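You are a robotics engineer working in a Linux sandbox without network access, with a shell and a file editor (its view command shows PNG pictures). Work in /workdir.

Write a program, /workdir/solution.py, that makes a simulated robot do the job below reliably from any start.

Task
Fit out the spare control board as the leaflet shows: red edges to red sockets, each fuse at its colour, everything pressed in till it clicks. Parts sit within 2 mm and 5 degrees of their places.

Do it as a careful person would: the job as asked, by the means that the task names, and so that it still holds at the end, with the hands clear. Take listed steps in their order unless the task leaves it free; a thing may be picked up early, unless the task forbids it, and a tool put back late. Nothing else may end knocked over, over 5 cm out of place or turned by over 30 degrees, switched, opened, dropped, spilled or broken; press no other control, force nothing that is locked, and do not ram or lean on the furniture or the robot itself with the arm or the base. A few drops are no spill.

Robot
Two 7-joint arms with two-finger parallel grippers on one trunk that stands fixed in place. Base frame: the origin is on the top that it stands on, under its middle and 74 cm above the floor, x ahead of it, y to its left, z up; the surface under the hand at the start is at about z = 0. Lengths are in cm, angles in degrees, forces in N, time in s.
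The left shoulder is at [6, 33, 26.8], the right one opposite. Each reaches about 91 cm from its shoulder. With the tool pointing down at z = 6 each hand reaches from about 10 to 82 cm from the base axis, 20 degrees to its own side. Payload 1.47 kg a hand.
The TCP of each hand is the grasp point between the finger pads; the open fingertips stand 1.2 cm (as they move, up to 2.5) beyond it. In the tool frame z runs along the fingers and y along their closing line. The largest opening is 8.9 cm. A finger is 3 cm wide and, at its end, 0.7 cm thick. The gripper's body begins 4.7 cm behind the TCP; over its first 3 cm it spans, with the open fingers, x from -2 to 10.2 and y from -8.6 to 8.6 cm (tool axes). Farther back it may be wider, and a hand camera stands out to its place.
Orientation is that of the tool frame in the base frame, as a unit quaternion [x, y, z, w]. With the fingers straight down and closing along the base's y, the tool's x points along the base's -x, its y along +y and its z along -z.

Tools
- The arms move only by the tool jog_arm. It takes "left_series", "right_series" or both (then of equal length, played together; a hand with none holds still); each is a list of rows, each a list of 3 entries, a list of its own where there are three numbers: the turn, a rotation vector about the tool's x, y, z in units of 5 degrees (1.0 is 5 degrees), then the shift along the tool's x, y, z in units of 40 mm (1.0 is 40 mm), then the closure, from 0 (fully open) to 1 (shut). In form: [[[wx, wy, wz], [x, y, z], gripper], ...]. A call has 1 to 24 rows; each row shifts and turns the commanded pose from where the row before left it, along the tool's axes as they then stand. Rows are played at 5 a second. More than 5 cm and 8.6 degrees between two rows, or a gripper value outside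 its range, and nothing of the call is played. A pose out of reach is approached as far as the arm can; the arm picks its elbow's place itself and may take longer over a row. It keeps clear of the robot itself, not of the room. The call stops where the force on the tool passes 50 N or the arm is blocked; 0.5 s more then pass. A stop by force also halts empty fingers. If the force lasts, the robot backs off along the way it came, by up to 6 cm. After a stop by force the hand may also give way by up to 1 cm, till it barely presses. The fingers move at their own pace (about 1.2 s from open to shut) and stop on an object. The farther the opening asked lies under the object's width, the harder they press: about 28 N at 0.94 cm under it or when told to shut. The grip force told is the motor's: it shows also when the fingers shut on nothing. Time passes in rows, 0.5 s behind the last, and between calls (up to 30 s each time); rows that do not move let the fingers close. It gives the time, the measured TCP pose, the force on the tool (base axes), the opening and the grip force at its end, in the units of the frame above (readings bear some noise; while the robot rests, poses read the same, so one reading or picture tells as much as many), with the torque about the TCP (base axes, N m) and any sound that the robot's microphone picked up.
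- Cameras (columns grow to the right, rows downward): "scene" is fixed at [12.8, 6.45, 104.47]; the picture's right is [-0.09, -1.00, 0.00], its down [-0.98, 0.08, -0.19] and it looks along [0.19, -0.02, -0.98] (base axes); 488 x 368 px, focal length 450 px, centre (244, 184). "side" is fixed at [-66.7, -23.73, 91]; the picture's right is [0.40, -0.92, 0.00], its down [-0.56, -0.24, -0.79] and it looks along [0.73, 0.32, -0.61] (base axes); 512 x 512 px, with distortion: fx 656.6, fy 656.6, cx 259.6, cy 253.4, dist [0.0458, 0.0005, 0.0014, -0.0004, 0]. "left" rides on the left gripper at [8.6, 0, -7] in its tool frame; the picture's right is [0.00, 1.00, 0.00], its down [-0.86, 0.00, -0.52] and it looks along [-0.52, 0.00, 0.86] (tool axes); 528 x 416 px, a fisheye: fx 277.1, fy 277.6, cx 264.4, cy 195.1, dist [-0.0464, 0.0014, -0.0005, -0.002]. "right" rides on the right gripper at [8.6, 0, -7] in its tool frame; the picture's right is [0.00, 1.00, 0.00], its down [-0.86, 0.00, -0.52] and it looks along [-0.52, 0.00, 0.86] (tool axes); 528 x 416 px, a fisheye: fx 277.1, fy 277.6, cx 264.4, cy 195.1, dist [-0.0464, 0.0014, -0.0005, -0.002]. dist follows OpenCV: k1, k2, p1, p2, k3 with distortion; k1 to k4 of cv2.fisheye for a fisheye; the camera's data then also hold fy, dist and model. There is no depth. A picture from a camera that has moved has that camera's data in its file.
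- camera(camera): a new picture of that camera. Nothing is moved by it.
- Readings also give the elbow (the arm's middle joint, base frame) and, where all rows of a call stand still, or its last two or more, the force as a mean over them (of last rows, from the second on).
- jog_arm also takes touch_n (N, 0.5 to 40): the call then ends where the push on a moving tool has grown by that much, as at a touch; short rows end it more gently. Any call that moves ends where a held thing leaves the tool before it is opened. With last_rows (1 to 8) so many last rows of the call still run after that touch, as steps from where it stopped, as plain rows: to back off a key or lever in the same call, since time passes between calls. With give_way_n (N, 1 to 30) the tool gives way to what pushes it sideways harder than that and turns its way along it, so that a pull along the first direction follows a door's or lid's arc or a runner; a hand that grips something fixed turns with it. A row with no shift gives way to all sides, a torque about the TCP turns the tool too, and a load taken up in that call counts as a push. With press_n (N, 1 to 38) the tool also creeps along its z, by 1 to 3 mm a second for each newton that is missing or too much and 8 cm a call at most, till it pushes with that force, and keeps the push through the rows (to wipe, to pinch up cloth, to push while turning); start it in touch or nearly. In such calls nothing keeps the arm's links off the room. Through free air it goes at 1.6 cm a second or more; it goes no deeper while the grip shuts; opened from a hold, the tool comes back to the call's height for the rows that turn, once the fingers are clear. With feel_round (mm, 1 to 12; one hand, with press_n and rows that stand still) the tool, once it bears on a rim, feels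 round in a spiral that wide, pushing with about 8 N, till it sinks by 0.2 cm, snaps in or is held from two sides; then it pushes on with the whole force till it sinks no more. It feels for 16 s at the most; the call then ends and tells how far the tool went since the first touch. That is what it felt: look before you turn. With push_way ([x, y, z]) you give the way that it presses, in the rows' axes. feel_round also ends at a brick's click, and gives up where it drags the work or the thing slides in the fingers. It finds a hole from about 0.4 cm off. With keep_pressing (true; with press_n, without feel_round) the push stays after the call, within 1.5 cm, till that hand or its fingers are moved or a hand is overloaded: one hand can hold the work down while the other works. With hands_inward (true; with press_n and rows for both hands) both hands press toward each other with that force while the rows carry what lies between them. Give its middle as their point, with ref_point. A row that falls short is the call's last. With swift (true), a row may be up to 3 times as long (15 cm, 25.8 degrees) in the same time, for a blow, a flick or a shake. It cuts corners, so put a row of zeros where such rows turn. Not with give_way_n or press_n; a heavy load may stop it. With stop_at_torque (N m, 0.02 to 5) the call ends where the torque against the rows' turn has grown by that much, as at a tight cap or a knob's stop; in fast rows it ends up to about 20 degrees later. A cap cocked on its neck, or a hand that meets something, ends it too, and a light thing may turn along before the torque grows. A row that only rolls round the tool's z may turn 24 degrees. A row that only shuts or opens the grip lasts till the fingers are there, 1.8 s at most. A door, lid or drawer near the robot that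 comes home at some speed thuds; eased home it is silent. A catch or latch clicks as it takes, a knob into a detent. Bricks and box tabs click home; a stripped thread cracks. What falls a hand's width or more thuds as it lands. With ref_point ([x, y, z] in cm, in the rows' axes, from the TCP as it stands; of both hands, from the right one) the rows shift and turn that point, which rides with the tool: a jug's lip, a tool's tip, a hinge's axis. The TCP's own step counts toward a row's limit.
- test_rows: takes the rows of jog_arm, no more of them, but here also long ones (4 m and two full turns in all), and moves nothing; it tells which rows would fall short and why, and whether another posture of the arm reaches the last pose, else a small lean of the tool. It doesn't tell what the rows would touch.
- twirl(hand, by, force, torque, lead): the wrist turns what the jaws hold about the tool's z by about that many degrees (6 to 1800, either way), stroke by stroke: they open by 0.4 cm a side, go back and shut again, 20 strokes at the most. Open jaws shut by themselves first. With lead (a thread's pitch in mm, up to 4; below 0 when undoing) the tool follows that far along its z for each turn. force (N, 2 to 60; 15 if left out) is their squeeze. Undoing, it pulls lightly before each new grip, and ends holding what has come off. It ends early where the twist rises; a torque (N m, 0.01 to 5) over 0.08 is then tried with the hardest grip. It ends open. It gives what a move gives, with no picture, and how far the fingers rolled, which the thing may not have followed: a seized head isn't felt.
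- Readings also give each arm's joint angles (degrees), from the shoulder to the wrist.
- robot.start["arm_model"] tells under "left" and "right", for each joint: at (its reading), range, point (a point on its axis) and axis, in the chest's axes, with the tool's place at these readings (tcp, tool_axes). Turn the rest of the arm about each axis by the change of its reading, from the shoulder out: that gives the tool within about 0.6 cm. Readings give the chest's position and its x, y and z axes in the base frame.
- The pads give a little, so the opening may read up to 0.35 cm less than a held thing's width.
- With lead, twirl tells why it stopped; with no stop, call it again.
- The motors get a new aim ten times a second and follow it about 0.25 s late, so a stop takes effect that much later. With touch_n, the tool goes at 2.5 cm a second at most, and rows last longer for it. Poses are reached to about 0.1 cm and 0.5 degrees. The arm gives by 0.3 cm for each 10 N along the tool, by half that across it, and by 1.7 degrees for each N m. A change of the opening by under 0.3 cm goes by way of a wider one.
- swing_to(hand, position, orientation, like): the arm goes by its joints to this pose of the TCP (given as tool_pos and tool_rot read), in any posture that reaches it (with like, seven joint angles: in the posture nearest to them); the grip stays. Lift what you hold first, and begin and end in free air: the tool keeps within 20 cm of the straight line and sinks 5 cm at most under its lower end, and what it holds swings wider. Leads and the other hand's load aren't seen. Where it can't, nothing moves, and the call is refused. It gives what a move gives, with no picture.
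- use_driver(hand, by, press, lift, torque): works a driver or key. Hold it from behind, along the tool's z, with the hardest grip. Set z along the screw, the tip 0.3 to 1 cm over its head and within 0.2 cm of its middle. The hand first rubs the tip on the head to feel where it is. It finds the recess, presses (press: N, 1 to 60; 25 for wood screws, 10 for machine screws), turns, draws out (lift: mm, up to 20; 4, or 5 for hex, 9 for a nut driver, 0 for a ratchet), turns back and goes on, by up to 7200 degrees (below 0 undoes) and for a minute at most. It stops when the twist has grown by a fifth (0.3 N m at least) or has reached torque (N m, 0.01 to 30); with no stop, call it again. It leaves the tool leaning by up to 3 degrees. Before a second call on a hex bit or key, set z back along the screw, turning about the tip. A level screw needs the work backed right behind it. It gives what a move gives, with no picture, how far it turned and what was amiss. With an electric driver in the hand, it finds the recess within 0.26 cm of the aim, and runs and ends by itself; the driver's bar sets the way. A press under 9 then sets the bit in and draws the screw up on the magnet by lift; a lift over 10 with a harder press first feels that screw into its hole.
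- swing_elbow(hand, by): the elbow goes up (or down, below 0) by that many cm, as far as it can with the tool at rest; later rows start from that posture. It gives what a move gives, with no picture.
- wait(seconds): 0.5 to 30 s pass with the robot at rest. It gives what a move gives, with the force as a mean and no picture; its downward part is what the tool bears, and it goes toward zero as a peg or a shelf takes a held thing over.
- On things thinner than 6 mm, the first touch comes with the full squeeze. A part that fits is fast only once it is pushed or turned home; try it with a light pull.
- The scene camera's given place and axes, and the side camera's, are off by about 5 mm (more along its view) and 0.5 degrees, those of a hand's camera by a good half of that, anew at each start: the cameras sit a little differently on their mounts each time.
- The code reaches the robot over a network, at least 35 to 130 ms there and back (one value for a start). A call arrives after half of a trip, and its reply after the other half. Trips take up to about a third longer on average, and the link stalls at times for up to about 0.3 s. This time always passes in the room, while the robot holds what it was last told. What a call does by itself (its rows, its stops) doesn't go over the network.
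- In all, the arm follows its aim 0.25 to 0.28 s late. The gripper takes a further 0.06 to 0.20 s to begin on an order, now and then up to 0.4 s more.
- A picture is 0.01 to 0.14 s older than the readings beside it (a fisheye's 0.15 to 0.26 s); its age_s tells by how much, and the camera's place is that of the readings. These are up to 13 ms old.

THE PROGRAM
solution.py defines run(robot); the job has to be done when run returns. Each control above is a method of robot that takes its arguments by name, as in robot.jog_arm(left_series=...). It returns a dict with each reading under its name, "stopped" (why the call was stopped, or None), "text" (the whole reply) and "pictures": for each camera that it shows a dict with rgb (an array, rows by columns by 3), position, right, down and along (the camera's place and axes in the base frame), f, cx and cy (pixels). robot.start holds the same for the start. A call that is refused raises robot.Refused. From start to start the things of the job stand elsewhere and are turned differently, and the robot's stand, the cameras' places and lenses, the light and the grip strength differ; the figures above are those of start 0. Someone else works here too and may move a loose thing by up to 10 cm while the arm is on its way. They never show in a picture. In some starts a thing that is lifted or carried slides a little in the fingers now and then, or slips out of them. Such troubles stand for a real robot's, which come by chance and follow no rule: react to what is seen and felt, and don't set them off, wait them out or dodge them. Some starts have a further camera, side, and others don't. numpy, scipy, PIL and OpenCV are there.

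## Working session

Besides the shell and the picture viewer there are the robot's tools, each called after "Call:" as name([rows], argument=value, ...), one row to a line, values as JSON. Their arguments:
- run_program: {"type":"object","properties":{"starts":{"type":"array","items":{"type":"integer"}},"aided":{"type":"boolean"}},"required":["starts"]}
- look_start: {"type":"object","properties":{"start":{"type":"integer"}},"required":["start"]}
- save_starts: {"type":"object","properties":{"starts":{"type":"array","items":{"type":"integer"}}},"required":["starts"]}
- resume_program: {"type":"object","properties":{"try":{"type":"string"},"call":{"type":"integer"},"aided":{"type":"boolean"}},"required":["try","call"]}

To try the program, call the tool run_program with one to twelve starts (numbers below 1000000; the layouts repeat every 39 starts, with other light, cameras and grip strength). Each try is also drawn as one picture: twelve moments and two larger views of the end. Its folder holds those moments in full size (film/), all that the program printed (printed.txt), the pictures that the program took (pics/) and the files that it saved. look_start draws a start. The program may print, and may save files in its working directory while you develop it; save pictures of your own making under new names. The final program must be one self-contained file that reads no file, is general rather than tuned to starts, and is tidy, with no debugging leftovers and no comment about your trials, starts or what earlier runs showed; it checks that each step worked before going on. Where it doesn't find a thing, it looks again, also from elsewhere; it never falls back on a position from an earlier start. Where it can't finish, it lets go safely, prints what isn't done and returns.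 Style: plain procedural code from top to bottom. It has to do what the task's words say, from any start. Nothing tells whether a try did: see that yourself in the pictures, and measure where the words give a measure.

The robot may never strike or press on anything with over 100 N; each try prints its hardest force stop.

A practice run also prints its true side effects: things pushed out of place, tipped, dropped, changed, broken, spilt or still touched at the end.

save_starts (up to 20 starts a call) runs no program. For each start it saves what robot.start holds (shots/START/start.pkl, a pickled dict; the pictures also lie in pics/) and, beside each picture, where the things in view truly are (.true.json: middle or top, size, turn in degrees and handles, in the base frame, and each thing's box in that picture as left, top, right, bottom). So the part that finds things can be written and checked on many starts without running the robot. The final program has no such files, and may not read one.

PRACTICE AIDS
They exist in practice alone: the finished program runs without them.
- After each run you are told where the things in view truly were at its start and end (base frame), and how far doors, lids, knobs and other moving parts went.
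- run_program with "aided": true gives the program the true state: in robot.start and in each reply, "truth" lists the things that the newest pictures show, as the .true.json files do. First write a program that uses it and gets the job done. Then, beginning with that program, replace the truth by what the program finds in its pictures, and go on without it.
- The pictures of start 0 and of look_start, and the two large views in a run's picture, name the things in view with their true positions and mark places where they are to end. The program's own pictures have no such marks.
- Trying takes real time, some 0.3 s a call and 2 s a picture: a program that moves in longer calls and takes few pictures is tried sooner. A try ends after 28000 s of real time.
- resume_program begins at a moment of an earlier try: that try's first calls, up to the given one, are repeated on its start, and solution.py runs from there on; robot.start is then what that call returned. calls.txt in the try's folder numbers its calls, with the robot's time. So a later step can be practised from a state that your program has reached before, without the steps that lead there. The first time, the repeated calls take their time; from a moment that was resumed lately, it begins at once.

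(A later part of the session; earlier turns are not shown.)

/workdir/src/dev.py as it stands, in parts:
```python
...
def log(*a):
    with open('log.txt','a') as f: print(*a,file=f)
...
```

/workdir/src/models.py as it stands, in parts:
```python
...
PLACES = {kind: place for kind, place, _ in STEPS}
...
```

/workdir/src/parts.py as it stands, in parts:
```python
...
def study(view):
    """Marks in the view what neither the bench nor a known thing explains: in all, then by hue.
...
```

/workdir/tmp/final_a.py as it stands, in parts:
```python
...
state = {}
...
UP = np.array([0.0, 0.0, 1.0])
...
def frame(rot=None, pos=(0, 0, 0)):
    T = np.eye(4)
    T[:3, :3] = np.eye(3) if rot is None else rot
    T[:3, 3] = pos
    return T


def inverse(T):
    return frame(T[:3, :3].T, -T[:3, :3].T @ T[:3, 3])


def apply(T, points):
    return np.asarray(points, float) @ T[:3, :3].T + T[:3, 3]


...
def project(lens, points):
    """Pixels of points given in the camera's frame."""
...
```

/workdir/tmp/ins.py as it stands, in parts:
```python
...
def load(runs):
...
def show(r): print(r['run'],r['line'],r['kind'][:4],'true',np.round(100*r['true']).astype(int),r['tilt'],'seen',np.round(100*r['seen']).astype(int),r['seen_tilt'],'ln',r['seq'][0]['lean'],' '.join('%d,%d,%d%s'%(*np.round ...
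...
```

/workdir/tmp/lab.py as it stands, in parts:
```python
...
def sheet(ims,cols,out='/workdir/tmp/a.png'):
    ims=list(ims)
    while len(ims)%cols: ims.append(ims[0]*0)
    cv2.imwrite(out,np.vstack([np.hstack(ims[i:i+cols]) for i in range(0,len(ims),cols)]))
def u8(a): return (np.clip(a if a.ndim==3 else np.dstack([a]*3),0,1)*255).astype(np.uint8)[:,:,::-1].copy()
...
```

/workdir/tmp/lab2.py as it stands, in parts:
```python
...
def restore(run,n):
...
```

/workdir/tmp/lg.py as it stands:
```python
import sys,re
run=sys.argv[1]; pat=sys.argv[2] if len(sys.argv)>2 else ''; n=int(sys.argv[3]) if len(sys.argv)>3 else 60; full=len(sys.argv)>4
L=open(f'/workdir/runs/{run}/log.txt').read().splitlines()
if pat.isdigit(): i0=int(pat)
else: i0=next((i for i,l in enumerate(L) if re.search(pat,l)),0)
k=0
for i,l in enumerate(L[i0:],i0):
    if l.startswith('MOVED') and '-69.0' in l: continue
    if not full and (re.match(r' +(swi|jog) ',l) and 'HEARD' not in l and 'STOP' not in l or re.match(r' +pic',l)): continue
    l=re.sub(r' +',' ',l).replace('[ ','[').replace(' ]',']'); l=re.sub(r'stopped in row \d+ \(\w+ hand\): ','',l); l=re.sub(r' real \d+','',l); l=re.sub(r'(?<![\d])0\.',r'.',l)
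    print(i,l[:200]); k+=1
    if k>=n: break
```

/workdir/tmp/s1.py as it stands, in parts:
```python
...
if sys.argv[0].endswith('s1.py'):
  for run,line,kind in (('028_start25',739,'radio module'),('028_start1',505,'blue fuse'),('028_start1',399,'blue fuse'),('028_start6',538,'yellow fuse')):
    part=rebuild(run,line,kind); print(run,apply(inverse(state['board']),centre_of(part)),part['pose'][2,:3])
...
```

```bash
cd /workdir; grep -n "def finger_tip" -A 22 src/*.py | cut -d- -f3- | head -50; cat > tmp/rg.py <<'E'
import sys,re,glob
for run in sys.argv[1:]:
  for d in sorted(glob.glob('/workdir/runs/'+run+'_start*')):
    L=open(d+'/log.txt').read().splitlines()
    for i,l in enumerate(L):
        if l.startswith('PLAN radio') and 'FIT' in l:
            m=re.search(r'bite ([\d.]+) tip \[(.*?)\] lean (-?\d+)',l); s=[m[1],m[2].split()[1],m[3]]; g=0
            for k in range(i+1,len(L)):
                x=L[k]
                if x.startswith('PLAN'): break
                if 'at grasp' in x and not g:
                    g=1; s+=['dz',x.split('[')[1].split()[2],'gap',re.search(r'gap ([\d.]+)',L[k+1])[1],'STOP'*('STOP' in L[k+1]),'estz',re.search(r'err (\S+)',L[k-2])[1] if 'err' in L[k-2] else '']
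                if 'held change' in x: s+=['h',','.join(x.split('[')[1].split()[:3]),re.findall(r'err (\S+) tilt (\S+)\]',x)[:1]]; break
            print(d.split('/')[-1],*s)
E
python tmp/rg.py 027 028 029
```

```text
src/views.py:6:def finger_tip(gap):
    """How far the fingertips stand beyond the TCP at this opening."""
    return np.sqrt(5.47 ** 2 - (gap / 2 - 0.9) ** 2) - 2.96


# Where the outline of the shut fingertips has its middle, as the hand's camera sees it.
SHUT_TIP = np.array([1.5, 0, finger_tip(0) - 0.14])


def finger_boxes(gap):
    tip, boxes = finger_tip(gap), []
    for side in (-1, 1):
        inner = side * gap / 2
        boxes += [("black", -1.6, 1.6, inner, inner + side * 0.62, tip - 4.0, tip),
                  ("black", -0.8, 0.8, inner, inner + side * 1.3, tip - 5.0, tip - 0.7),
                  ("black", -1.7, 1.7, inner, inner + side * 2.6, tip - 8.0, tip - 4.0)]
    return boxes


def light_of(rgb, usable):
    """Colour and strength of the light, judged by the bench top."""
    pixels = rgb[::4, ::4][usable[::4, ::4] > 0]
    red, green, blue = (pixels + 0.01).T
027_start0 0.23 1.1 25 dz 0.01 gap 1.49  estz 11,2,2 h -0.15,0.01,-0.07 [('-4,-23,-1', '0/1')]
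027_start10 0.24 1.12 -14 dz -0.01 gap 1.45  estz 5,9,0 h -0.25,-0.,0.06 [('6,-3,-1', '0/0')]
027_start12 0.23 -0.73 -7 dz -0.07 gap 1.48  estz 3,12,13 h 0.16,-0.02,-0.01 [('-2,-3,12', '0/1')]
027_start15 0.29 -0.6 0 dz 0.01 gap 1.48  estz 3,-10,1 h -0.05,-0.,-0. [('-2,-2,-2', '0/0')]
027_start21 0.24 -1.41 -16 dz -0.09 gap 1.52  estz 6,5,2 h 0.03,-0.,-0.01 [('2,11,9', '0/0')]
027_start26 0.28 -0.7 -8 dz -0.07 gap 1.46  estz -9,7,-4 h -0.01,0.,0. [('-11,3,5', '0/0')]
027_start30 0.28 -0.46 1 dz -0.08 gap 1.47  estz -4,7,1 h 0.01,0.,-0. [('-10,1,-2', '0/0')]
027_start35 0.23 1.24 -25 dz -0.11 gap 1.47  estz -8,8,1 h 0.03,0.,-0.02 [('-1,4,-2', '0/0')]
027_start37 0.23 -1.22 12 dz -0.05 gap 1.49  estz -5,6,12 h -0.02,-0.,-0. [('-6,7,-4', '0/3')]
027_start4 0.24 -1.15 60
027_start4 0.28 0.73 0 dz 0.01 gap 1.48  estz -1,7,2 h -0.01,0.,-0. [('-1,4,-1', '0/1')]
028_start13 0.28 0.38 0 dz -0.06 gap 1.49  estz -5,0,-7 h -0.03,-0.,-0.03 [('-2,9,-6', '0/1')]
028_start16 0.28 0.82 1 dz -0.03 gap 1.5  estz -15,14,0 h -0.08,0.01,-0.07 [('-5,-21,-6', '0/0')]
028_start17 0.22 1.1 -25 dz 0. gap 1.48  estz -7,5,1 h -0.01,-0.,-0.01 [('3,-8,2', '0/1')]
028_start18 0.29 -0.22 0 dz -0.05 gap 1.48  estz 0,-5,2 h -0.01,-0.,-0. [('-8,-10,9', '0/1')]
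028_start24 0.28 -0.81 -1 dz 0.03 gap 1.52  estz 12,-1,1 h -0.06,-0.01,-0.04 [('7,21,-5', '0/0')]
028_start25 0.29 0.46 0 dz 0.01 gap 1.51  estz 6,-6,1
028_start3 0.28 0.06 1 dz -0.02 gap 1.51  estz 13,5,1 h -0.04,-0.,-0.04 [('8,11,-9', '0/0')]
028_start4 0.22 -1.23 -26
028_start4 0.27 0.6 0 dz -0.07 gap 1.49  estz 0,8,1 h -0.02,-0.,-0.01 [('4,14,0', '0/0')]
028_start6 0.25 -0.97 -15 dz -0.13 gap 1.48  estz 8,13,2 h -0.02,-0.02,0. [('4,25,-2', '0/0')]
028_start8 0.29 0.25 0 dz -0.06 gap 1.47  estz 6,-7,2 h -0.04,-0.,-0.03 [('6,13,-2', '0/1')]
028_start9 0.27 -0.65 6 dz -0.07 gap 1.5  estz 4,-5,1 h -0.11,-0.,-0.02 [('2,2,2', '0/1')]
029_start1 0.26 -0.64 -5 dz -0.06 gap 0.0 STOP estz 4,1,2
029_start1 0.26 -0.93 -6 dz -0.06 gap 1.47  estz 0,0,1 h 0.11,-0.01,0.1 [('10,-10,18', '0/3')]
029_start15 0.24 -1.09 -25 dz -0.07 gap 1.49  estz 6,9,1 h -0.04,0.,-0.01 [('-3,3,-9', '0/1')]
029_start20 0.28 -0.77 -3 dz -0.04 gap 1.51  estz -7,2,0 h 0.01,0.01,0.01 [('-11,2,0', '0/0')]
029_start22 0.28 0.66 -1 dz 0. gap 1.47  estz 7,0,-8 h -0.,0.,-0. [('11,-15,-6', '0/1')]
029_start23 0.26 -0.8 -5 dz 0.01 gap 1.49  estz 3,-3,0 h -0.02,-0.,-0.02 [('-11,7,-3', '0/1')]
029_start25 0.27 -0.03 -1
029_start25 0.28 -0.39 0 dz -0.05 gap 1.48  estz 1,-1,2 h 0.01,-0.,0.01 [('13,2,-2', '0/0')]
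029_start27 0.29 0.78 1 dz -0.02 gap 1.48  estz -6,7,0 h 0.01,-0.01,0. [('-7,4,-1', '0/0')]
029_start29 0.26 0.66 17 dz -0.03 gap 1.45  estz 7,7,1 h -0.,-0.,-0.01 [('9,12,4', '0/1')]
029_start31 0.27 -0.94 -5 dz -0.07 gap 1.46  estz -3,2,1 h 0.02,-0.,0.01 [('0,8,0', '0/0')]
029_start32 0.24 -1.12 -14 dz -0.13 gap 1.48  estz -6,13,0 h 0.,-0.01,0.02 [('-4,18,-9', '0/1')]
029_start6 0.23 -1.25 -25 dz -0.05 gap 1.49  estz 10,10,0 h -0.12,-0.01,0.08 [('4,28,5', '0/1')]
029_start8 0.29 0.9 1 dz -0.1 gap 1.48  estz 7,4,2 h 0.01,-0.,0. [('1,3,3', '0/1')]
```

```bash
cd /workdir && grep -h "identify.*radio.*GOOD" runs/02[5-9]_*/log.txt | sed 's/.*identify at//; s/radio module//; s/ \+/ /g' | cut -c1-130 | awk '{print}' | sort -t'[' -k3,3n | head -8; cat src/vision.py | sed -n 95,237p; cat src/e8.py; cat tmp/lab.py
```

```text
 [ 3.6 -5. 2.27] [1.8 0. 0.6 0. 0.5 0. 0.5 0. 0.5] [ 4.08 -4.64 2.9 ] up [-0. 0.72 -0.7 ] [err -3,0,-1 tilt 134/135] sh 0.93 fi 0.
 [0.4 6.2 1.31] [1.8 0. 0.1 0. 0.3 0. 0. 0. 0. ] [2.59 7.68 1.04] up [-0.01 0.65 0.76] [err 0,2,3 tilt 41/41] sh 0.82 fi 0.74 hue 
 [ 6. -5.4 1.32] [1.9 0. 0.3 0.2 0.2 0. 0.7 0. 0.2] [ 4.64 -4.45 2.48] up [ 0.1 0.56 -0.82] [err 53,19,-43 tilt 145/135] sh 0.78 f
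 [ 4. -5.4 1.31] [2. 0. 0.4 0. 0.7 0. 0.5 0. 0.3] [ 4.24 -4.78 2.96] up [-0. 0.71 -0.7 ] [err -1,-1,5 tilt 135/135] sh 0.82 fi 0.6
 [ 4. -5. 2.27] [2.1 0. 0.6 0. 0.5 0. 0.3 0. 0.6] [ 4.92 -4.41 2.52] up [-0.15 0.3 -0.94] [err 81,23,-39 tilt 160/135] sh 0.75 fi 
 [14.4 0.6 1.32] [2.1 0. 0.2 0. 0.4 0. 0.8 0. 0.1] [13.91 1.55 1.37] up [-0.02 -0.01 1. ] [err 4,-5,5 tilt 1/0] sh 0.94 fi 0.82 hu
 [ 4. -5. 2.27] [2.2 0. 0.7 0. 0.7 0. 0.5 0. 0.6] [ 4.38 -4.66 2.85] up [ 0.17 0.53 -0.83] [err 27,-3,-6 tilt 146/135] sh 0.81 fi 
 [-25.6 34.2 0.7] [2.4 0. 0. 0. 0.3 0. 0.2 0. 0. ] [-25.9 34.2 0.97] up [-0.01 -0.94 0.34] [err -21,-17,27 tilt 70/180] sh 0.88 fi
    spread = (0.4 ** 2 * albedo[:, :, None] * albedo[:, None, :] + (gloss ** 2)[:, None, None]
              + 0.06 ** 2 * np.eye(3))
    return expected, 0.06 ** 2 * np.linalg.inv(spread)


def compare(model, T, patch, level, slopes=True):
    """Draws the model into the patch in the best fitting colours and tells how well that matches.

    Gives the cost with and without the model, and the normal equations for a nudge about the model's origin.
    """
    scale, density, sigma, sharpen = level
    view = patch["view"]
    image, usable, screen = patch_layer(patch, scale, density)
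    height, width = usable.shape
    depth, number, along, origin = cast(model, T, view, patch["window"], scale * density)
    hit = (number >= 0) & (depth < screen + 0.1)
    if hit.sum() < 6:
        return None

    def shrink(layers):
        return cv2.resize(layers.astype(np.float32), (width, height), interpolation=cv2.INTER_AREA)

    hidden = cv2.dilate(shrink((number >= 0) & ~hit), np.ones((3, 3), np.uint8))
    mask = (usable * (hidden < 0.1))[..., None]
    boxes, direction = number[hit], along[:, hit].T
    entry = (np.where(direction > 0, model["lo"][boxes], model["hi"][boxes]) - origin) / (direction + 1e-12)
    axis = entry.argmax(1)
    faces = 2 * axis + (direction[np.arange(len(axis)), axis] < 0)
    groups, members = np.unique(model["material"][boxes] * 6 + faces, return_inverse=True)
    count = len(groups)
    label = np.full(hit.shape, count)
    label[hit] = members
    rows, columns = np.nonzero(hit)
    cover = np.bincount(((rows // density) * width + columns // density) * count + members,
                        minlength=height * width * count).reshape(height, width, count)
    cover = cover.astype(np.float32) / density ** 2
    if "ground" in patch and not sharpen:
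        behind = shrink(patch["ground"])
    else:
        outside = (cv2.dilate(shrink(number >= 0), np.ones((3, 3), np.uint8)) < 0.05) * usable + 1e-5
        outside = np.dstack([image * outside[..., None], outside]).astype(np.float32)
        behind = blur(outside, 2.0) + 0.02 * cv2.blur(outside, (21, 21))
        behind = behind[..., :3] / behind[..., 3:]

    def filtered(layers, own):
        layers = blur(blur(layers, own) * mask if own else layers * mask, sigma)
        return (layers - sharpen * blur(layers, 2.0)).reshape(height * width, -1)

    lens_blur = 0.62 * scale
    empty = 1 - blur(cover.sum(2), lens_blur)[..., None]
    target, basis = filtered(image - empty * behind, 0), filtered(cover, lens_blur)
    expected, firmness = colour_priors(model, T, groups, view["up"])
    firmness = firmness * (0.5 * (basis ** 2).sum(0) + 0.02)[:, None, None]
    prior = np.zeros((count, 3, count, 3))
    prior[np.arange(count), :, np.arange(count), :] = firmness
    prior = prior.reshape(3 * count, 3 * count)
    tolerance = 0.22 * (1 - 0.65 * sharpen)
    weight = np.ones((height * width, 1), np.float32)
    for _ in range(2):
        system = np.kron(basis.T @ (basis * weight), np.eye(3)) + prior
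        colours = np.linalg.solve(system, (basis.T @ (target * weight)).ravel() + prior @ expected.ravel())
        residual = target - basis @ colours.reshape(-1, 3).astype(np.float32)
        squared = (residual ** 2).sum(1, keepdims=True) / tolerance ** 2
        weight = 1 / np.sqrt(1 + squared)
    off = colours - expected.ravel()
    plain = 2 * np.sqrt(1 + (filtered(image - behind, 0) ** 2).sum(1) / tolerance ** 2) - 2
    misfit, odd_colours = 2 * np.sqrt(1 + squared[:, 0]) - 2, off @ prior @ off / tolerance ** 2
    own = empty.ravel() < 0.97
    materials = (cover * mask).reshape(-1, count) @ np.eye(len(model["names"]), dtype=np.float32)[groups // 6]
    result = {"cost": float(misfit.sum() + odd_colours), "plain": float(plain.sum()),
              "contrast": float(plain[own].sum()), "gain": float((plain - misfit)[own].sum() - odd_colours),
              "tints": materials.T ** 2 @ np.c_[tint_of(image).reshape(-1, 2), np.ones(len(own))] / scale ** 2}
    if not slopes:
        return result

    palette = np.vstack([colours.reshape(-1, 3), np.zeros(3)]).astype(np.float32)
    to_camera = inverse(view["camera"]) @ T
    change = np.zeros((height * width, 18), np.float32)
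    for axis, (down, right) in enumerate(((0, 1), (1, 0))):
        rows, columns = np.nonzero(label[down:, right:] != label[:label.shape[0] - down, :label.shape[1] - right])
        pair = (rows, columns), (rows + down, columns + right)
        shades = [palette[label[at]] + (label[at] == count)[:, None] * behind[at[0] // density, at[1] // density]
                  for at in pair]
        second = depth[pair[1]] < depth[pair[0]]
        at = rows + down * second, columns + right * second
        point = origin + along[:, at[0], at[1]].T * depth[at][:, None]
        local = apply(to_camera, point)
        moved = project(view["lens"], local[:, None] + 0.01 * np.vstack([np.zeros(3), view["camera"][:3, :3]]))
        flow = (moved[:, 1:, axis] - moved[:, :1, axis]) * (100 * scale)
        flow = np.hstack([flow, np.cross(point @ T[:3, :3].T, flow)])
        values = ((shades[0] - shades[1])[:, :, None] * flow[:, None, :] / (2 * density)).reshape(-1, 18)
        for at in pair:
            np.add.at(change, (at[0] // density) * width + at[1] // density, values.astype(np.float32))
    J = filtered(change.reshape(height, width, 18), lens_blur).reshape(-1, 3, 6)
    weighted = (J * weight[:, :, None]).reshape(-1, 6)
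    coupling = (basis.T @ weighted.reshape(-1, 18)).reshape(3 * count, 6)
    result["H"] = (weighted.T @ J.reshape(-1, 6) - coupling.T @ np.linalg.solve(system, coupling)) / tolerance ** 2
    result["g"] = weighted.T @ residual.ravel() / tolerance ** 2
    return result


# Levels of detail: picture scale, rays per pixel and side, extra blur, and how much of the smooth part is dropped.
COARSE, ROUGH, MEDIUM, FINE = (0.25, 2, 1.6, 0.0), (0.5, 1, 1.3, 0.0), (0.5, 2, 0.7, 0.6), (1, 2, 0.6, 0.95)


def firmness_of(shift, degrees):
    """Information matrix for these standard deviations (one number or one per axis)."""
    return np.diag(1 / np.r_[np.broadcast_to(shift, 3), np.radians(np.broadcast_to(degrees, 3))] ** 2)


def in_axes(information, T):
    """An information matrix that was given in the axes of T, in the outer axes."""
    turned = np.kron(np.eye(2), T[:3, :3])
    return turned @ information @ turned.T


def refine(model, T, patches, levels, anchor=None):
    """Gauss-Newton on the pose. anchor is (pose, information): what is known beforehand.

    Gives the pose, the last comparison of each patch, and the information about the pose.
    """
    known, information = anchor or (T, np.zeros((6, 6)))
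    results, H = [], np.zeros((6, 6))
    for level, rounds in levels:
        best, least, step = T, np.inf, np.zeros(6)
        for _ in range(rounds):
            trial = [r for r in (compare(model, T, patch, level) for patch in patches) if r]
            if not trial:
                return best, results, H
            off = difference(known, T)
            cost = sum(r["cost"] for r in trial) + off @ information @ off
            if cost > 1.02 * least:
                step = 0.35 * step
            else:
                best, least, results, H = T, cost, trial, sum(r["H"] for r in trial)
                to_middle = np.eye(6)
                to_middle[:3, 3:] = np.cross(T[:3, :3] @ middle_of(model), np.eye(3))
                damping = to_middle.T @ firmness_of(0.8, 25) @ to_middle
                step = 1.3 * np.linalg.solve(H + information + damping, sum(r["g"] for r in trial) + information @ off)
            T = nudged(best, step)
            if step @ H @ step < 0.0003 * sum(r["plain"] for r in results):
                break
    return T, results, H
def looking_poses(target, local, tilts, count=12):
    poses=[]
    for tilt in tilts:
        for azimuth in np.arange(count)*360/count:
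            rot=turn('z',azimuth)@POINT_DOWN@turn('y',-tilt); poses.append(frame(rot,target-rot@local))
    return poses
def go_look(h,poses,penalty):
    found=find_postures(h,poses,travel_balls(h),joints_of(other_hand(h)),1.5,8); opts=[]
    for T,(q,c),pen in zip(poses,found,penalty):
        for qi,ci in zip(q[:3],c): opts.append((ci+pen+np.abs((qi-joints_of(h))*[1,1,1,1,.7,.7,.4]).max()/40,T,qi))
    opts.sort(key=lambda o:o[0])
    for c,T,q in opts[:5]:
        if travel(h,T,q[None]): return look(h)
def park(h):
    s=1 if h=='left' else -1
    ok=travel(h,frame(turn('z',s*140)@POINT_DOWN,[-18,s*53,34])); log('park',h,ok)
def run(robot):
    th=robot.start['truth']; th=th['things'] if isinstance(th,dict) else th
    dev_init(robot,(30,15,-90))
    seen=list(th)
    state['tag']='pivot'
    for h in HANDS:
        T=tool_pose(h); jog(h,T@frame(None,[0,0,-17])@frame(turn('y',35))@frame(None,[0,0,17])); look(h)
    L=[t for t in th if t['name']=='leaflet'][0]; yaw=-90 if L['yaw']>-112 else -135
    c=np.array(L['centre'])-30.9*turn('z',yaw)[:,1]; rd=state['readings']; keep={k:state[k] for k in('n','camera_in_tool')}
    dev_init(robot,(c[0],c[1],yaw)); state.update(keep); state['readings']=rd; state['aim']={h:tool_pose(h) for h in HANDS}
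    B=state['board']; todo=[t for t in th if t['name'] not in('leaflet','driver holder','module holder')]
    for h in('left','right'):
        park(other_hand(h)); state['tag']='survey'
        for X,Y in([(-27,-12),(-27,10),(0,10)] if h=='left' else [(0,-12),(27,-12),(27,10)]):
            tilts=(-31,-15,0); poses=looking_poses(apply(B,[X,Y,0]),np.array([8.6,0,-7])+30*np.array([-.515,0,.857]),tilts)
            if go_look(h,poses,np.repeat([0,1,2.5],12)) is None: print('no survey',X,Y)
        for t in todo[:]:
            p=np.array(t['centre'],float)
            if (h=='left' and p[1]<5) or np.hypot(*(p[:2]-B[:2,3]))>55: continue
            state['tag']=t['name'].split()[0]; state['extra']=t
            tilts=(0,-20,20,-35); poses=looking_poses(p,np.array([1.5,0,5.5+3*(t['name'][0]=='f')]),tilts); pen=np.repeat([0,1,1,2],12)
            v=go_look(h,poses,pen)
            if v is None: print('no view',h,t['name'],p); continue
            a=unit(v['camera'][:3,3]-p); ang=np.array([np.degrees(np.arccos(min(1,a@unit(apply(T,[8.6,0,-7])-p)))) for T in poses])
            if go_look(h,poses,pen+np.maximum(0,42-ang)/4) is None: print('no second view')
            todo.remove(t)
import os; os.environ['OMP_NUM_THREADS']=os.environ['OPENBLAS_NUM_THREADS']='1'
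import sys,glob,pickle,time,json,re
for f in 'head geom models arm motion vision views search parts grasp plan finding job'.split():
    if os.path.exists(f'/workdir/src/{f}.py'): exec(compile(open(f'/workdir/src/{f}.py').read().replace('    if not slopes:\n','    result.update(colours=colours.reshape(-1,3),cover=cover,behind=behind,mask=mask,residual=residual)\n    if not slopes:\n'),f,'exec'))
cv2.setNumThreads(1)
def make_patch(view,model,T,pad,screens=()): return (make_patches([view],model,T,pad,screens) or [None])[0]
np.set_printoptions(precision=3,suppress=True,linewidth=200)
def trace(*a): pass
def deg(d): return np.r_[d[:3],np.degrees(d[3:])]
TRUTH=pickle.load(open('/workdir/tmp/truth.pkl','rb'))
state_defaults={'wall margin':2.0}
def begin(s):
    st=pickle.load(open(f'/workdir/shots/{s%39 if not os.path.exists(f"/workdir/shots/{s}") else s}/start.pkl','rb')); state.clear()
    state.update(state_defaults,readings=dict(st),random=np.random.default_rng(0),mount={h:np.eye(4) for h in HANDS},held={h:None for h in HANDS},sightings={h:[] for h in HANDS},fingertips={},parts=[],holders=[])
    state['arms']={h:read_arm_model(h) for h in HANDS}
    state['camera_in_tool']={h:inverse(tool_pose(h))@camera_frame(st['pictures'][h]) for h in HANDS}
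    return st
def load(f,mount=False):
    d=pickle.load(open(f,'rb')); c=d['cam']
    state['readings'][c+'_finger_gap']=d['gap']
    if 'readings' in d: state['readings'].update(d['readings'])
    else:
        for h in HANDS: state['readings'][h+'_joint angles']=[0,0,0,0,0,0,0]
    if mount: state['mount']=d['mount']
    state['camera_in_tool']=d['cit']
    v=make_view(c,d['pic']); v['file']=f; v['d']=d; return v
def show(model,T,patch,size=None):
    r=compare(model,T,patch,FINE,False) if patch else None
    if r is None: return (np.zeros((size,size*2,3),np.uint8))
    im=patch_layer(patch,1,2)[0]
    syn=blur((r['cover']@r['colours']+(1-r['cover'].sum(2))[...,None]*r['behind']).astype(np.float32),.62)*r['mask']
    o=np.hstack([im,syn])
    o=(np.clip(o,0,1)**.8*255).astype(np.uint8)[:,:,::-1]
    if size:
        k=size/max(im.shape[:2]); o=cv2.resize(o,None,fx=k,fy=k,interpolation=cv2.INTER_CUBIC)[:size,:2*size]
        o=cv2.copyMakeBorder(o,0,size-o.shape[0],0,2*size-o.shape[1],0)
    return o
def sheet(ims,cols,out='/workdir/tmp/a.png'):
    ims=list(ims)
    while len(ims)%cols: ims.append(ims[0]*0)
    cv2.imwrite(out,np.vstack([np.hstack(ims[i:i+cols]) for i in range(0,len(ims),cols)]))
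def u8(a): return (np.clip(a if a.ndim==3 else np.dstack([a]*3),0,1)*255).astype(np.uint8)[:,:,::-1].copy()
def scatter(xs,ys,size=420,label=''):
    im=np.full((size,size,3),255,np.uint8); xs=np.array(xs,float); ys=np.array(ys,float)
    f=lambda v:(v-v.min())/(np.ptp(v)+1e-9)*(size-40)+20
    for x,y in zip(f(xs),f(ys)): cv2.circle(im,(int(x),int(size-y)),2,(200,0,0),-1)
    cv2.putText(im,'%s x %.1f..%.1f y %.1f..%.1f'%(label,xs.min(),xs.max(),ys.min(),ys.max()),(4,12),0,.42,(0,0,0)); return im
```

```bash
cd /workdir && python tmp/lg.py 029_start1 692 25 | cut -c1-170; python tmp/lg.py 029_start23 622 12 | cut -c1-170; grep -n " pic " runs/029_start1/log.txt | tail -70 | head -12 | tr '\n' ' '; sed -n 1,94p src/vision.py | grep -n "def " ; sed -n '/^def fit(/,/^$/p' src/*.py | head -30; cat src/x4.py src/x5.py src/x6.py
```

```text
776 holder score .64 [.51, .61, .52, .51] [-20.37 7.45 -.02] {'left': array([-.12, -.11, .16, -.32, .2 , -.09]), 'right': array([.13, .13, -.66, -.35, .26, .1])}
777 holder score .58 [.61, .59, .59, .73] [21.56 2.46 -.03] {'left': array([-.12, -.11, .16, -.32, .2 , -.09]), 'right': array([.13, .13, -.66, -.35, .26, .1])}
847 holder score .66 [.61, .83, .65, .61] [-20.32 7.59 -.02] {'left': array([-.12, -.11, .16, -.32, .2 , -.09]), 'right': array([.13, .13, -.66, -.35, .26, .1])}
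848 holder score .45 [.54, .54, .53, .64] [21.45 2.51 -.03] {'left': array([-.12, -.11, .16, -.32, .2 , -.09]), 'right': array([.13, .13, -.66, -.35, .26, .1])}
900  TRAVEL right refused [86. -30. 37. 135. 19. 71. -83.] [20.81 3.47 1.73] [56. -19. 2. 159. -5. 54. -15.] [5.16 6.06 4.1]
901  TRAVEL right refused [86. -30. 37. 135. 19. 71. -83.] [20.81 3.47 1.73] [39. -20. 20. 159. 2. 54. -21.] [5.16 6.1 4.1]
902  TRAVEL right refused [86. -30. 37. 135. 19. 71. -83.] [20.81 3.47 1.73] [72. -19. -14. 159. -11. 55. -10.] [5.16 5.92 4.1]
903  TRAVEL right refused [86. -30. 37. 135. 19. 71. -83.] [20.81 3.47 1.73] [31. -21. 29. 159. 6. 54. -25.] [5.16 6.1 4.1]
904  TRAVEL right refused [86. -30. 37. 135. 19. 71. -83.] [20.81 3.47 1.73] [61. -18. -7. 159. -. 54. 8.] [5.01 6.09 4.1]
650  swi l t 828.5 [42.02 -29.35 82.67] lean 74 gap .02 F [.7, -.2, .1] dq 46 STOP stopped (left hand): the force on the tool passed its limit at 50 N (the readings are f
651  TRAVEL left stopped [60. -45. 20. 79. 42. 71. 1.] [20.81 51.87 1.16] [84. -31. 41. 134. 21. 72. -94.] [20.81 46.96 2.94]
684  TRAVEL right refused [-102. 29. -136. 131. 21. 72. -77.] [20.81 4.41 1.14] [67. 66. -6. 32. -2. 52. 15.] [16.7 7.16 4.1]
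706 holder score .62 [.59, .72, .6, .59] [-21.4 2.49 -.] {'left': array([-.18, -.01, .01, -.27, .09, .33]), 'right': array([.3 , -.43, -.48, -.2 , -.1 , .13])}
707 holder score .57 [.63, .6, .6, .72] [21.47 2.5 .05] {'left': array([-.18, -.01, .01, -.27, .09, .33]), 'right': array([.3 , -.43, -.48, -.2 , -.1 , .13])}
774 holder score .63 [.58, .72, .58, .57] [-21.38 2.5 -.01] {'left': array([-.18, -.01, .01, -.27, .09, .33]), 'right': array([.3 , -.43, -.48, -.2 , -.1 , .13])}
775 holder score .56 [.61, .61, .6, .68] [21.59 2.46 .06] {'left': array([-.18, -.01, .01, -.27, .09, .33]), 'right': array([.3 , -.43, -.48, -.2 , -.1 , .13])}
776  TRAVEL right refused [31. -7. 5. 131. 18. 84. -153.] [16.66 8.12 4.09] [87. -36. 35. 138. 21. 73. -126.] [20.81 2.67 1.95]
790  refit host module [-13.15 14.37 1.05] up [-.01 . 1.] [err -4,-5,4 tilt 0/0] moved [-.06 -.03 .04 -.03 -.36 .04] sh .87 fi .73 hue .88 lead .50 g 1782 GOOD
803  TRAVEL left astray [-94. -38. -12. 83. -144. 151. -3.] [20.81 46.4 2.26] [59. -47. 55. 132. 37. 82. -105.] [20.81 45.43 2.47]
809  TRAVEL left astray [99. -31. 60. 116. -61. 118. -87.] [20.81 53.81 4.06] [84. -31. 40. 134. 20. 72. -89.] [20.81 45.43 2.39]
813  TRAVEL left astray [36. 28. 169. 95. -84. 95. -16.] [20.81 50.01 4.08] [61. -17. -21. 155. -27. 50. -50.] [4.44 18.42 4.1]
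589:  pic 101 left 593:  pic 102 left 602:  pic 103 left 609:  pic 104 left 616:  pic 105 left 619:  pic 106 left 631:  pic 107 right 634:  pic 108 right 645:  pic 109 right 649:  pic 110 right 653:  pic 111 right 662:  pic 112 right 7:def bounding_corners(model):
12:def middle_of(model):
16:def blur(image, sigma):
20:def sample_rays(view, density):
31:def window_round(view, points, pad):
41:def cast(model, T, view, window, density):
68:def make_patches(views, model, T, pad, screens=()):
75:def patch_layer(patch, scale, density):
89:def colour_priors(model, T, groups, up):
def fit(model, T, views, levels, anchor=None, screens=(), pad=10):
    return refine(model, T, make_patches(views, model, T, pad, screens), levels, anchor)

def _run(robot):
    prepare(robot); views=first_look(); note_obstacles()
    state["parking"] = {hand: choose_parking(hand) for hand in HANDS}
    R=state['random']; state['low boxes'].append((state['board']@frame(None,[0,0,2]),np.array([55,36,2])))
    def err(h,G): return np.kron(np.eye(2),G[:3,:3].T)@deg(difference(state['tool'][h],G))
    def E(h,G): e=err(h,G); return ' '.join('%d'%round(x*100) for x in e[:3])+' a%.1f'%np.linalg.norm(e[3:])
    for h in HANDS:
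        take_up(h)
        for i in range(4):
            T=frame(turn('z',R.uniform(0,360))@POINT_DOWN,apply(state['board'],[R.uniform(-8,8),R.uniform(-5,5),16]))
            q,c=find_postures(h,T,travel_balls(h),joints_of(other_hand(h)),1.5,16)[0]
            if not len(q) or not travel(h,T,q): continue
            G=shifted(T,-5*UP); up=lambda z:shifted(G,z*UP)
            for name,opt in (('g30',{'give_way_n':30}),('g8t',{'give_way_n':8,'touch_n':12})):
                o=[]
                jog(h,shifted(T,np.r_[R.normal(0,.3,2),0])); t=state['readings']['clock']
                for z in (2.2,1.3,.9,.9,.9): jog(h,up(z),**opt); o.append(E(h,up(z)))
                jog(h,up(.5),step=.1,**opt); o.append('desc '+E(h,up(.5))); jog(h,up(0),step=.1,**opt); o.append(E(h,up(0)))
                jog(h,rest=1); o.append('rest '+E(h,up(0))); set_gap(h,2.0+(name=='g30')); o.append(E(h,up(0)))
                log('P',h[0],name,' | '.join(o),'%.0fs'%(state['readings']['clock']-t))
            jog(h,T)
def _run(robot):
    state.clear(); d=pickle.load(open('/workdir/runs/023_start37/v143.pkl','rb'))
    state.update(d['state']); state.update(robot=robot,readings=dict(pickle.load(open('/workdir/runs/023_start37/start.pkl','rb'))),clicked=0,closure={'left':1.0,'right':1.0})
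    state['arms']={h:read_arm_model(h) for h in HANDS}; state['readings'].update(robot.start)
    state['tool']={h:tool_pose(h) for h in HANDS}; h='right'
    def tr():
        for c in ('side',):
            try: r=robot.camera(camera=c)
            except Exception: continue
            th=r.get('truth'); th=th['things'] if isinstance(th,dict) else th
            print(c,[(t['centre'],t['yaw']) for t in th if t['name']=='leaflet' and t['centre'][1]>-40],joints_of(h).round())
    tr(); f=open('/workdir/runs/023_start37/swings.pkl','rb')
    while True:
        try: r=pickle.load(f)
        except EOFError: break
        if 1006<r['t0']<1007: swing(h,r['like']-[14,0,0,0,0,0,0]); tr()
        if 1008<r['t0']<1010:
            print(swing(h,r['like']-[14,0,0,0,0,0,0])); tr(); print(swing(h,r['like'])); tr(); print(swing(h,r['q0'])); tr(); print(swing(h,r['like'])); tr()
STEPS = STEPS[9:]
```

```bash
cd /workdir && sed -n '694,720p' runs/029_start1/log.txt | grep -E "pic|swi" | cut -c1-80 | awk '/pic/{print prev, $0} {prev=$0}'; sed -n '622,650p' runs/029_start23/log.txt | grep -E "pic|swi" | cut -c1-80 | awk '/pic/{print prev, $0} {prev=$0}'; cat > tmp/t1.py <<'E'
exec(open('/workdir/tmp/lab2.py').read())
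ims=[]
for run,ns in (('029_start1',(116,117,118)),('029_start23',(98,99,100))):
    for n in ns:
        v=restore(run,n); study(v)
        seat=state['board']@frame(None,PLACES['radio module'])
        px=project(v['lens'],apply(inverse(v['camera']),seat[:3,3]+UP)).astype(int)
        a=np.s_[max(0,px[1]-70):px[1]+70,max(0,px[0]-70):px[0]+70]
        f=lambda x:cv2.resize(u8(x[a]),(250,250))
        ims.append(np.hstack([f(v['rgb']),f(v['strange'][...,0])]))
sheet(ims,3)
E
python tmp/t1.py
```

```text
     swi r t 893.2 [ 5.53 -2.14 19.52] lean 31 gap 0.0 F [-0.1, 0.4, -0.5] dq 3    pic 117 right
     swi r t 895.4 [ 5.55 -3.62 19.55] lean 31 gap 0.0 F [-0.4, -0.2, 0.2] dq 1    pic 118 right
     swi l t 903.4 [-34.93  35.28   8.98] lean 28 gap 0.0 F [0.5, -0.5, -0.4] dq   pic 119 left
     swi l t 916.5 [-27.41  29.89  23.37] lean 15 gap 0.0 F [0.0, -0.3, 0.2] dq    pic 120 left
     swi r t 926.8 [33.42 34.39 15.39] lean 15 gap 0.0 F [0.8, -0.1, 0.7] dq 1     pic 121 right
     swi r t 932.0 [27.38 24.29 20.48] lean 28 gap 0.0 F [0.2, 0.1, -0.1] dq 1     pic 122 right
   pic 98 left
     swi l t 787.1 [-1.86 -3.82 19.62] lean 31 gap 0.02 F [-0.7, -0.3, -0.3] dq    pic 99 left
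     swi l t 789.0 [-2.16 -3.75 19.6 ] lean 31 gap 0.02 F [0.3, 0.5, 0.5] dq 0     pic 100 left
     swi l t 798.5 [-35.36  31.09  14.01] lean 28 gap 0.02 F [0.1, -1.0, 0.3] dq   pic 101 left
     swi l t 808.8 [-24.96  27.45  20.46] lean 28 gap 0.02 F [0.4, -1.0, 0.1] dq   pic 102 left
     swi l t 818.6 [-28.96  32.42  13.99] lean 28 gap 0.02 F [0.0, -0.5, 0.4] dq   pic 103 left
     swi l t 821.6 [-25.53  28.28  23.36] lean 15 gap 0.02 F [0.3, 0.2, -0.4] dq   pic 104 left
```

View /workdir/tmp/a.png

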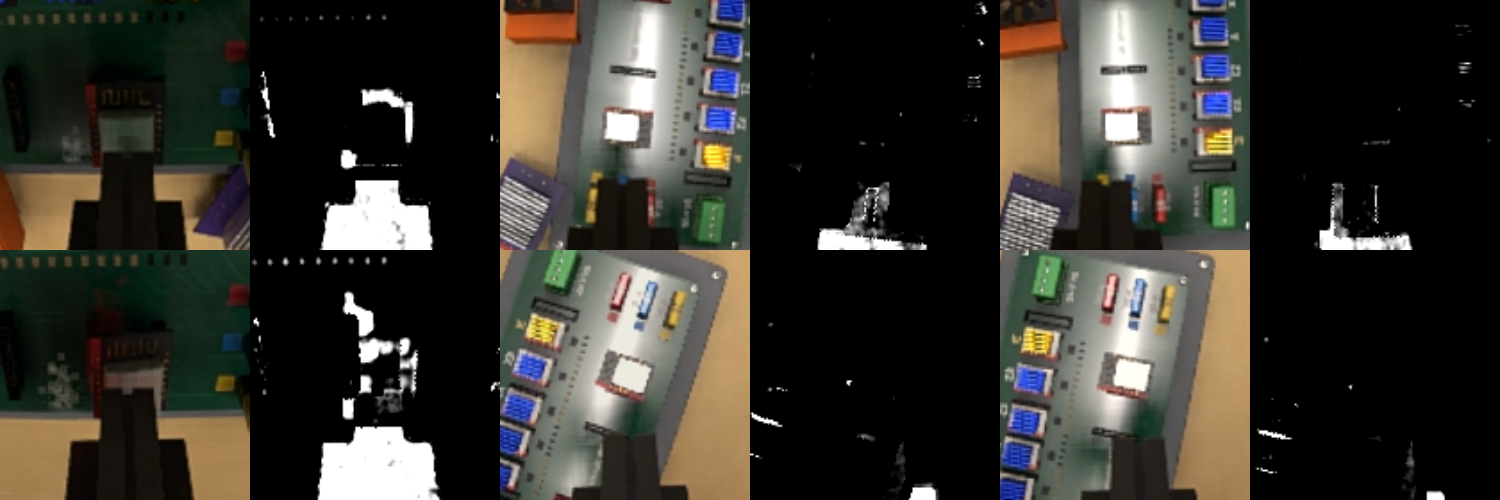

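```bash
cd /workdir && cat > tmp/t2.py <<'E'
import sys; sys.argv=sys.argv[:1]
exec(open('/workdir/tmp/ins.py').read().split("if __name__")[0])
R=load(['025','026','027','028'])
for k in ('axis','extruder','red','blue','yellow','terminal','radio','host','fan'):
    r=[x for x in R if x['kind']==k]
    if not r: continue
    t=np.array([x['true'] for x in r]); s=np.array([x['seen'] for x in r]); 
    print(k,len(r),'true mean',(100*t.mean(0)).round(),'sd',(100*t.std(0)).round(),'max',(100*np.abs(t).max(0)).round(),'n>.17',(np.linalg.norm(t-[0,0,np.median(t[:,2])*(k=='fan')],axis=1)>.17).sum(),'tilt',sorted(x['tilt'] for x in r)[-4:],'| seen sd',(100*s.std(0)).round(),'max',(100*np.abs(s).max(0)).round(),'tilt',sorted(x['seen_tilt'] for x in r)[-4:])
for x in R:
    if x['kind']!='fan' and np.linalg.norm(x['true'])>.17 or x['tilt']>3: show(x)
E
python tmp/t2.py | cut -c1-190
```

```text
axis 48 true mean [-0.  0. -0.] sd [2. 1. 0.] max [6. 4. 1.] n>.17 0 tilt [0, 0, 0, 0] | seen sd [2. 2. 0.] max [5. 5. 1.] tilt [3, 3, 3, 3]
extruder 12 true mean [2. 0. 0.] sd [2. 2. 0.] max [5. 5. 1.] n>.17 0 tilt [0, 0, 0, 0] | seen sd [3. 3. 0.] max [5. 5. 1.] tilt [2, 3, 3, 4]
red 12 true mean [-2.  0. -4.] sd [6. 3. 4.] max [12.  5.  6.] n>.17 0 tilt [1, 1, 1, 2] | seen sd [6. 3. 0.] max [17.  6.  1.] tilt [4, 6, 6, 7]
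blue 11 true mean [-1. -1. -4.] sd [5. 3. 3.] max [9. 8. 6.] n>.17 0 tilt [1, 1, 1, 2] | seen sd [6. 3. 0.] max [16.  5.  1.] tilt [4, 4, 5, 6]
yellow 11 true mean [-3. -2. -2.] sd [7. 3. 4.] max [13.  7.  6.] n>.17 0 tilt [1, 2, 2, 6] | seen sd [ 7. 46.  1.] max [ 13. 159.   2.] tilt [3, 4, 4, 4]
terminal 11 true mean [ 2. -1.  1.] sd [2. 3. 1.] max [ 6. 10.  2.] n>.17 0 tilt [0, 0, 0, 0] | seen sd [4. 5. 0.] max [ 8. 15.  1.] tilt [1, 1, 2, 2]
radio 19 true mean [-0.  2.  2.] sd [2. 4. 5.] max [ 4. 11. 10.] n>.17 0 tilt [1, 2, 3, 3] | seen sd [2. 5. 0.] max [ 5. 10.  2.] tilt [2, 3, 3, 6]
host 19 true mean [-0.  1. -2.] sd [2. 4. 4.] max [ 4. 12.  7.] n>.17 0 tilt [0, 1, 1, 5] | seen sd [3. 5. 2.] max [7. 9. 9.] tilt [2, 2, 3, 5]
fan 19 true mean [-0. -2. 13.] sd [2. 4. 2.] max [ 5. 10. 16.] n>.17 0 tilt [0, 0, 0, 0] | seen sd [4. 3. 2.] max [11.  6.  7.] tilt [1, 1, 1, 2]
027_start30 289 host true [ 0 -1  7] 5 seen [3 2 3] 5 ln 12 -5,-5,77 9,2,36 11,5,2!~
028_start6 640 yell true [-8 -7  4] 6 seen [  -1 -159    0] 0 ln 26 -2,-10,86 -2,-6,72!
```

```bash
cd /workdir && python tmp/lg.py 028_start6 622 24 f | cut -c1-190; cat > tmp/t3.py <<'E'
import sys; sys.argv=sys.argv[:1]
exec(open('/workdir/tmp/ins.py').read().split("if __name__")[0])
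for x in load(['029']):
    if x['kind']!='fan' and np.linalg.norm(x['true'])>.15 or x['tilt']>3: show(x)
E
python tmp/t3.py
```

```text
622  jog r t 849.8 [5.87 -1.56 5.66] lean 26 gap 1.93 F [-2.7, -2.5, 8.5]
623  pushed tool off [-.44 .22 .63 -.63 .72 -.42]
624  jog r t 851.0 [5.88 -1.58 5.67] lean 26 gap 1.93 F [-.2, 2.3, -1.9]
625  jog r t 852.2 [5.98 -1.56 5.79] lean 26 gap 1.91 F [-.2, 3.8, -7.4]
626  jog r t 854.0 [5.83 -1.49 6.66] lean 26 gap 1.91 F [-.3, -.6, .0] HEARD pop
627  jog r t 855.0 [6.12 -1.66 6.22] lean 25 gap 1.91 F [1.4, -1.4, 1.5]
628  pic 96 right
629  held change [. -. .01 .09 -.18 -.09] slid .00 sh .65 fi .60 hue .95 lead .00 g 118 GOOD was [err -2,0,-4 tilt 0/4] now [err -2,0,-4 tilt 0/4]
630  over seat: tool off [-.07 .23 1.15 .22 .3 .22] board seen [. .04 -.03 -.02 .02 -.01]
631  jog r t 857.2 [6.1 -1.91 6.09] lean 26 gap 1.91 F [.3, -2.1, 7.0]
632  jog r t 858.0 [6. -1.92 5.91] lean 25 gap 1.91 F [-1.0, -3.0, 9.2]
633  jog r t 858.9 [6.01 -1.9 5.89] lean 26 gap 1.91 F [-2.4, -1.0, 10.2]
634  at grasp tool off [-.02 -.1 .86 -.31 -.25 .32]
635  jog r t 860.9 [6.01 -1.85 5.75] lean 25 gap 1.91 F [.5, -1.1, 1.4] STOP touch HEARD snap
636  pushed tool off [-.02 -.06 .72 -.1 .41 .06]
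637  jog r t 861.9 [6.01 -1.86 5.74] lean 25 gap 2.31 F [-1.1, .1, -.3]
638  jog r t 864.5 [6.01 -1.87 10.81] lean 25 gap 2.31 F [-.3, -.3, .1]
639  pic 97 right
640 SEATED? yellow fuse [6.19 -3.99 2.65] up [-. -.01 1.] [err 8,-148,-7 tilt 0/6] sh .24 fi .25 hue .53 lead .00 g 11 bad
641  jog r t 866.7 [6.01 -1.88 10.8] lean 25 gap .04 F [-.7, .4, .4]
642  swi r t 867.9 [6.18 -5.03 10.27] lean 15 gap .04 F [-.4, .3, .1] dq 0
643  pic 98 right
644  swi r t 870.3 [7.02 -5.67 9.91] lean 12 gap .04 F [-.5, .0, -.2] dq 0
645  swi r t 871.9 [7.22 -4.03 10.35] lean 15 gap .04 F [-.5, .9, -.2] dq 0
029_start8 119 axis true [20  1  9] 0 seen [19  2 -1] 2 ln 5 4,-5,71 4,3,52 6,6,52 9,7,1!~
029_start15 443 red true [10  0 16] 0 seen [ 6 16  2] 1 ln 28 3,1,86 7,2,52 4,0,12!
029_start15 516 blue true [10  1 16] 1 seen [0 3 1] 1 ln 0 -4,5,86 9,7,46 10,5,13!
029_start23 211 axis true [-21  -7  -1] 0 seen [-20  -6  -1] 2 ln 13 -3,0,73 -6,-1,8!
029_start23 452 blue true [ 0  1 16] 1 seen [-9  2  1] 1 ln 5 -4,-4,83 1,-8,57 1,2,22!
029_start25 759 blue true [-14  -4  15] 1 seen [-4  1  0] 4 ln 4 1,1,77 4,1,46 6,1,8!
029_start27 470 blue true [-17  -2   4] 1 seen [-11  -4  -1] 7 ln 5 1,-3,87 -2,-3,60 -14,-11,5!
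029_start29 633 host true [ 8  0 25] 7 seen [ 15 -11  14] 6 ln 1 -1,4,79 -10,1,49 -11,0,40 -2,-11,27 -7,-10,-5!
029_start31 366 red true [-11  -1  15] 1 seen [-6  9  0] 4 ln 0 1,-2,79 -3,-6,45 -10,-4,6!
029_start31 430 blue true [ 9 -2 16] 1 seen [ 0 -3  1] 1 ln 2 0,-3,79 3,2,46 6,3,8!
```

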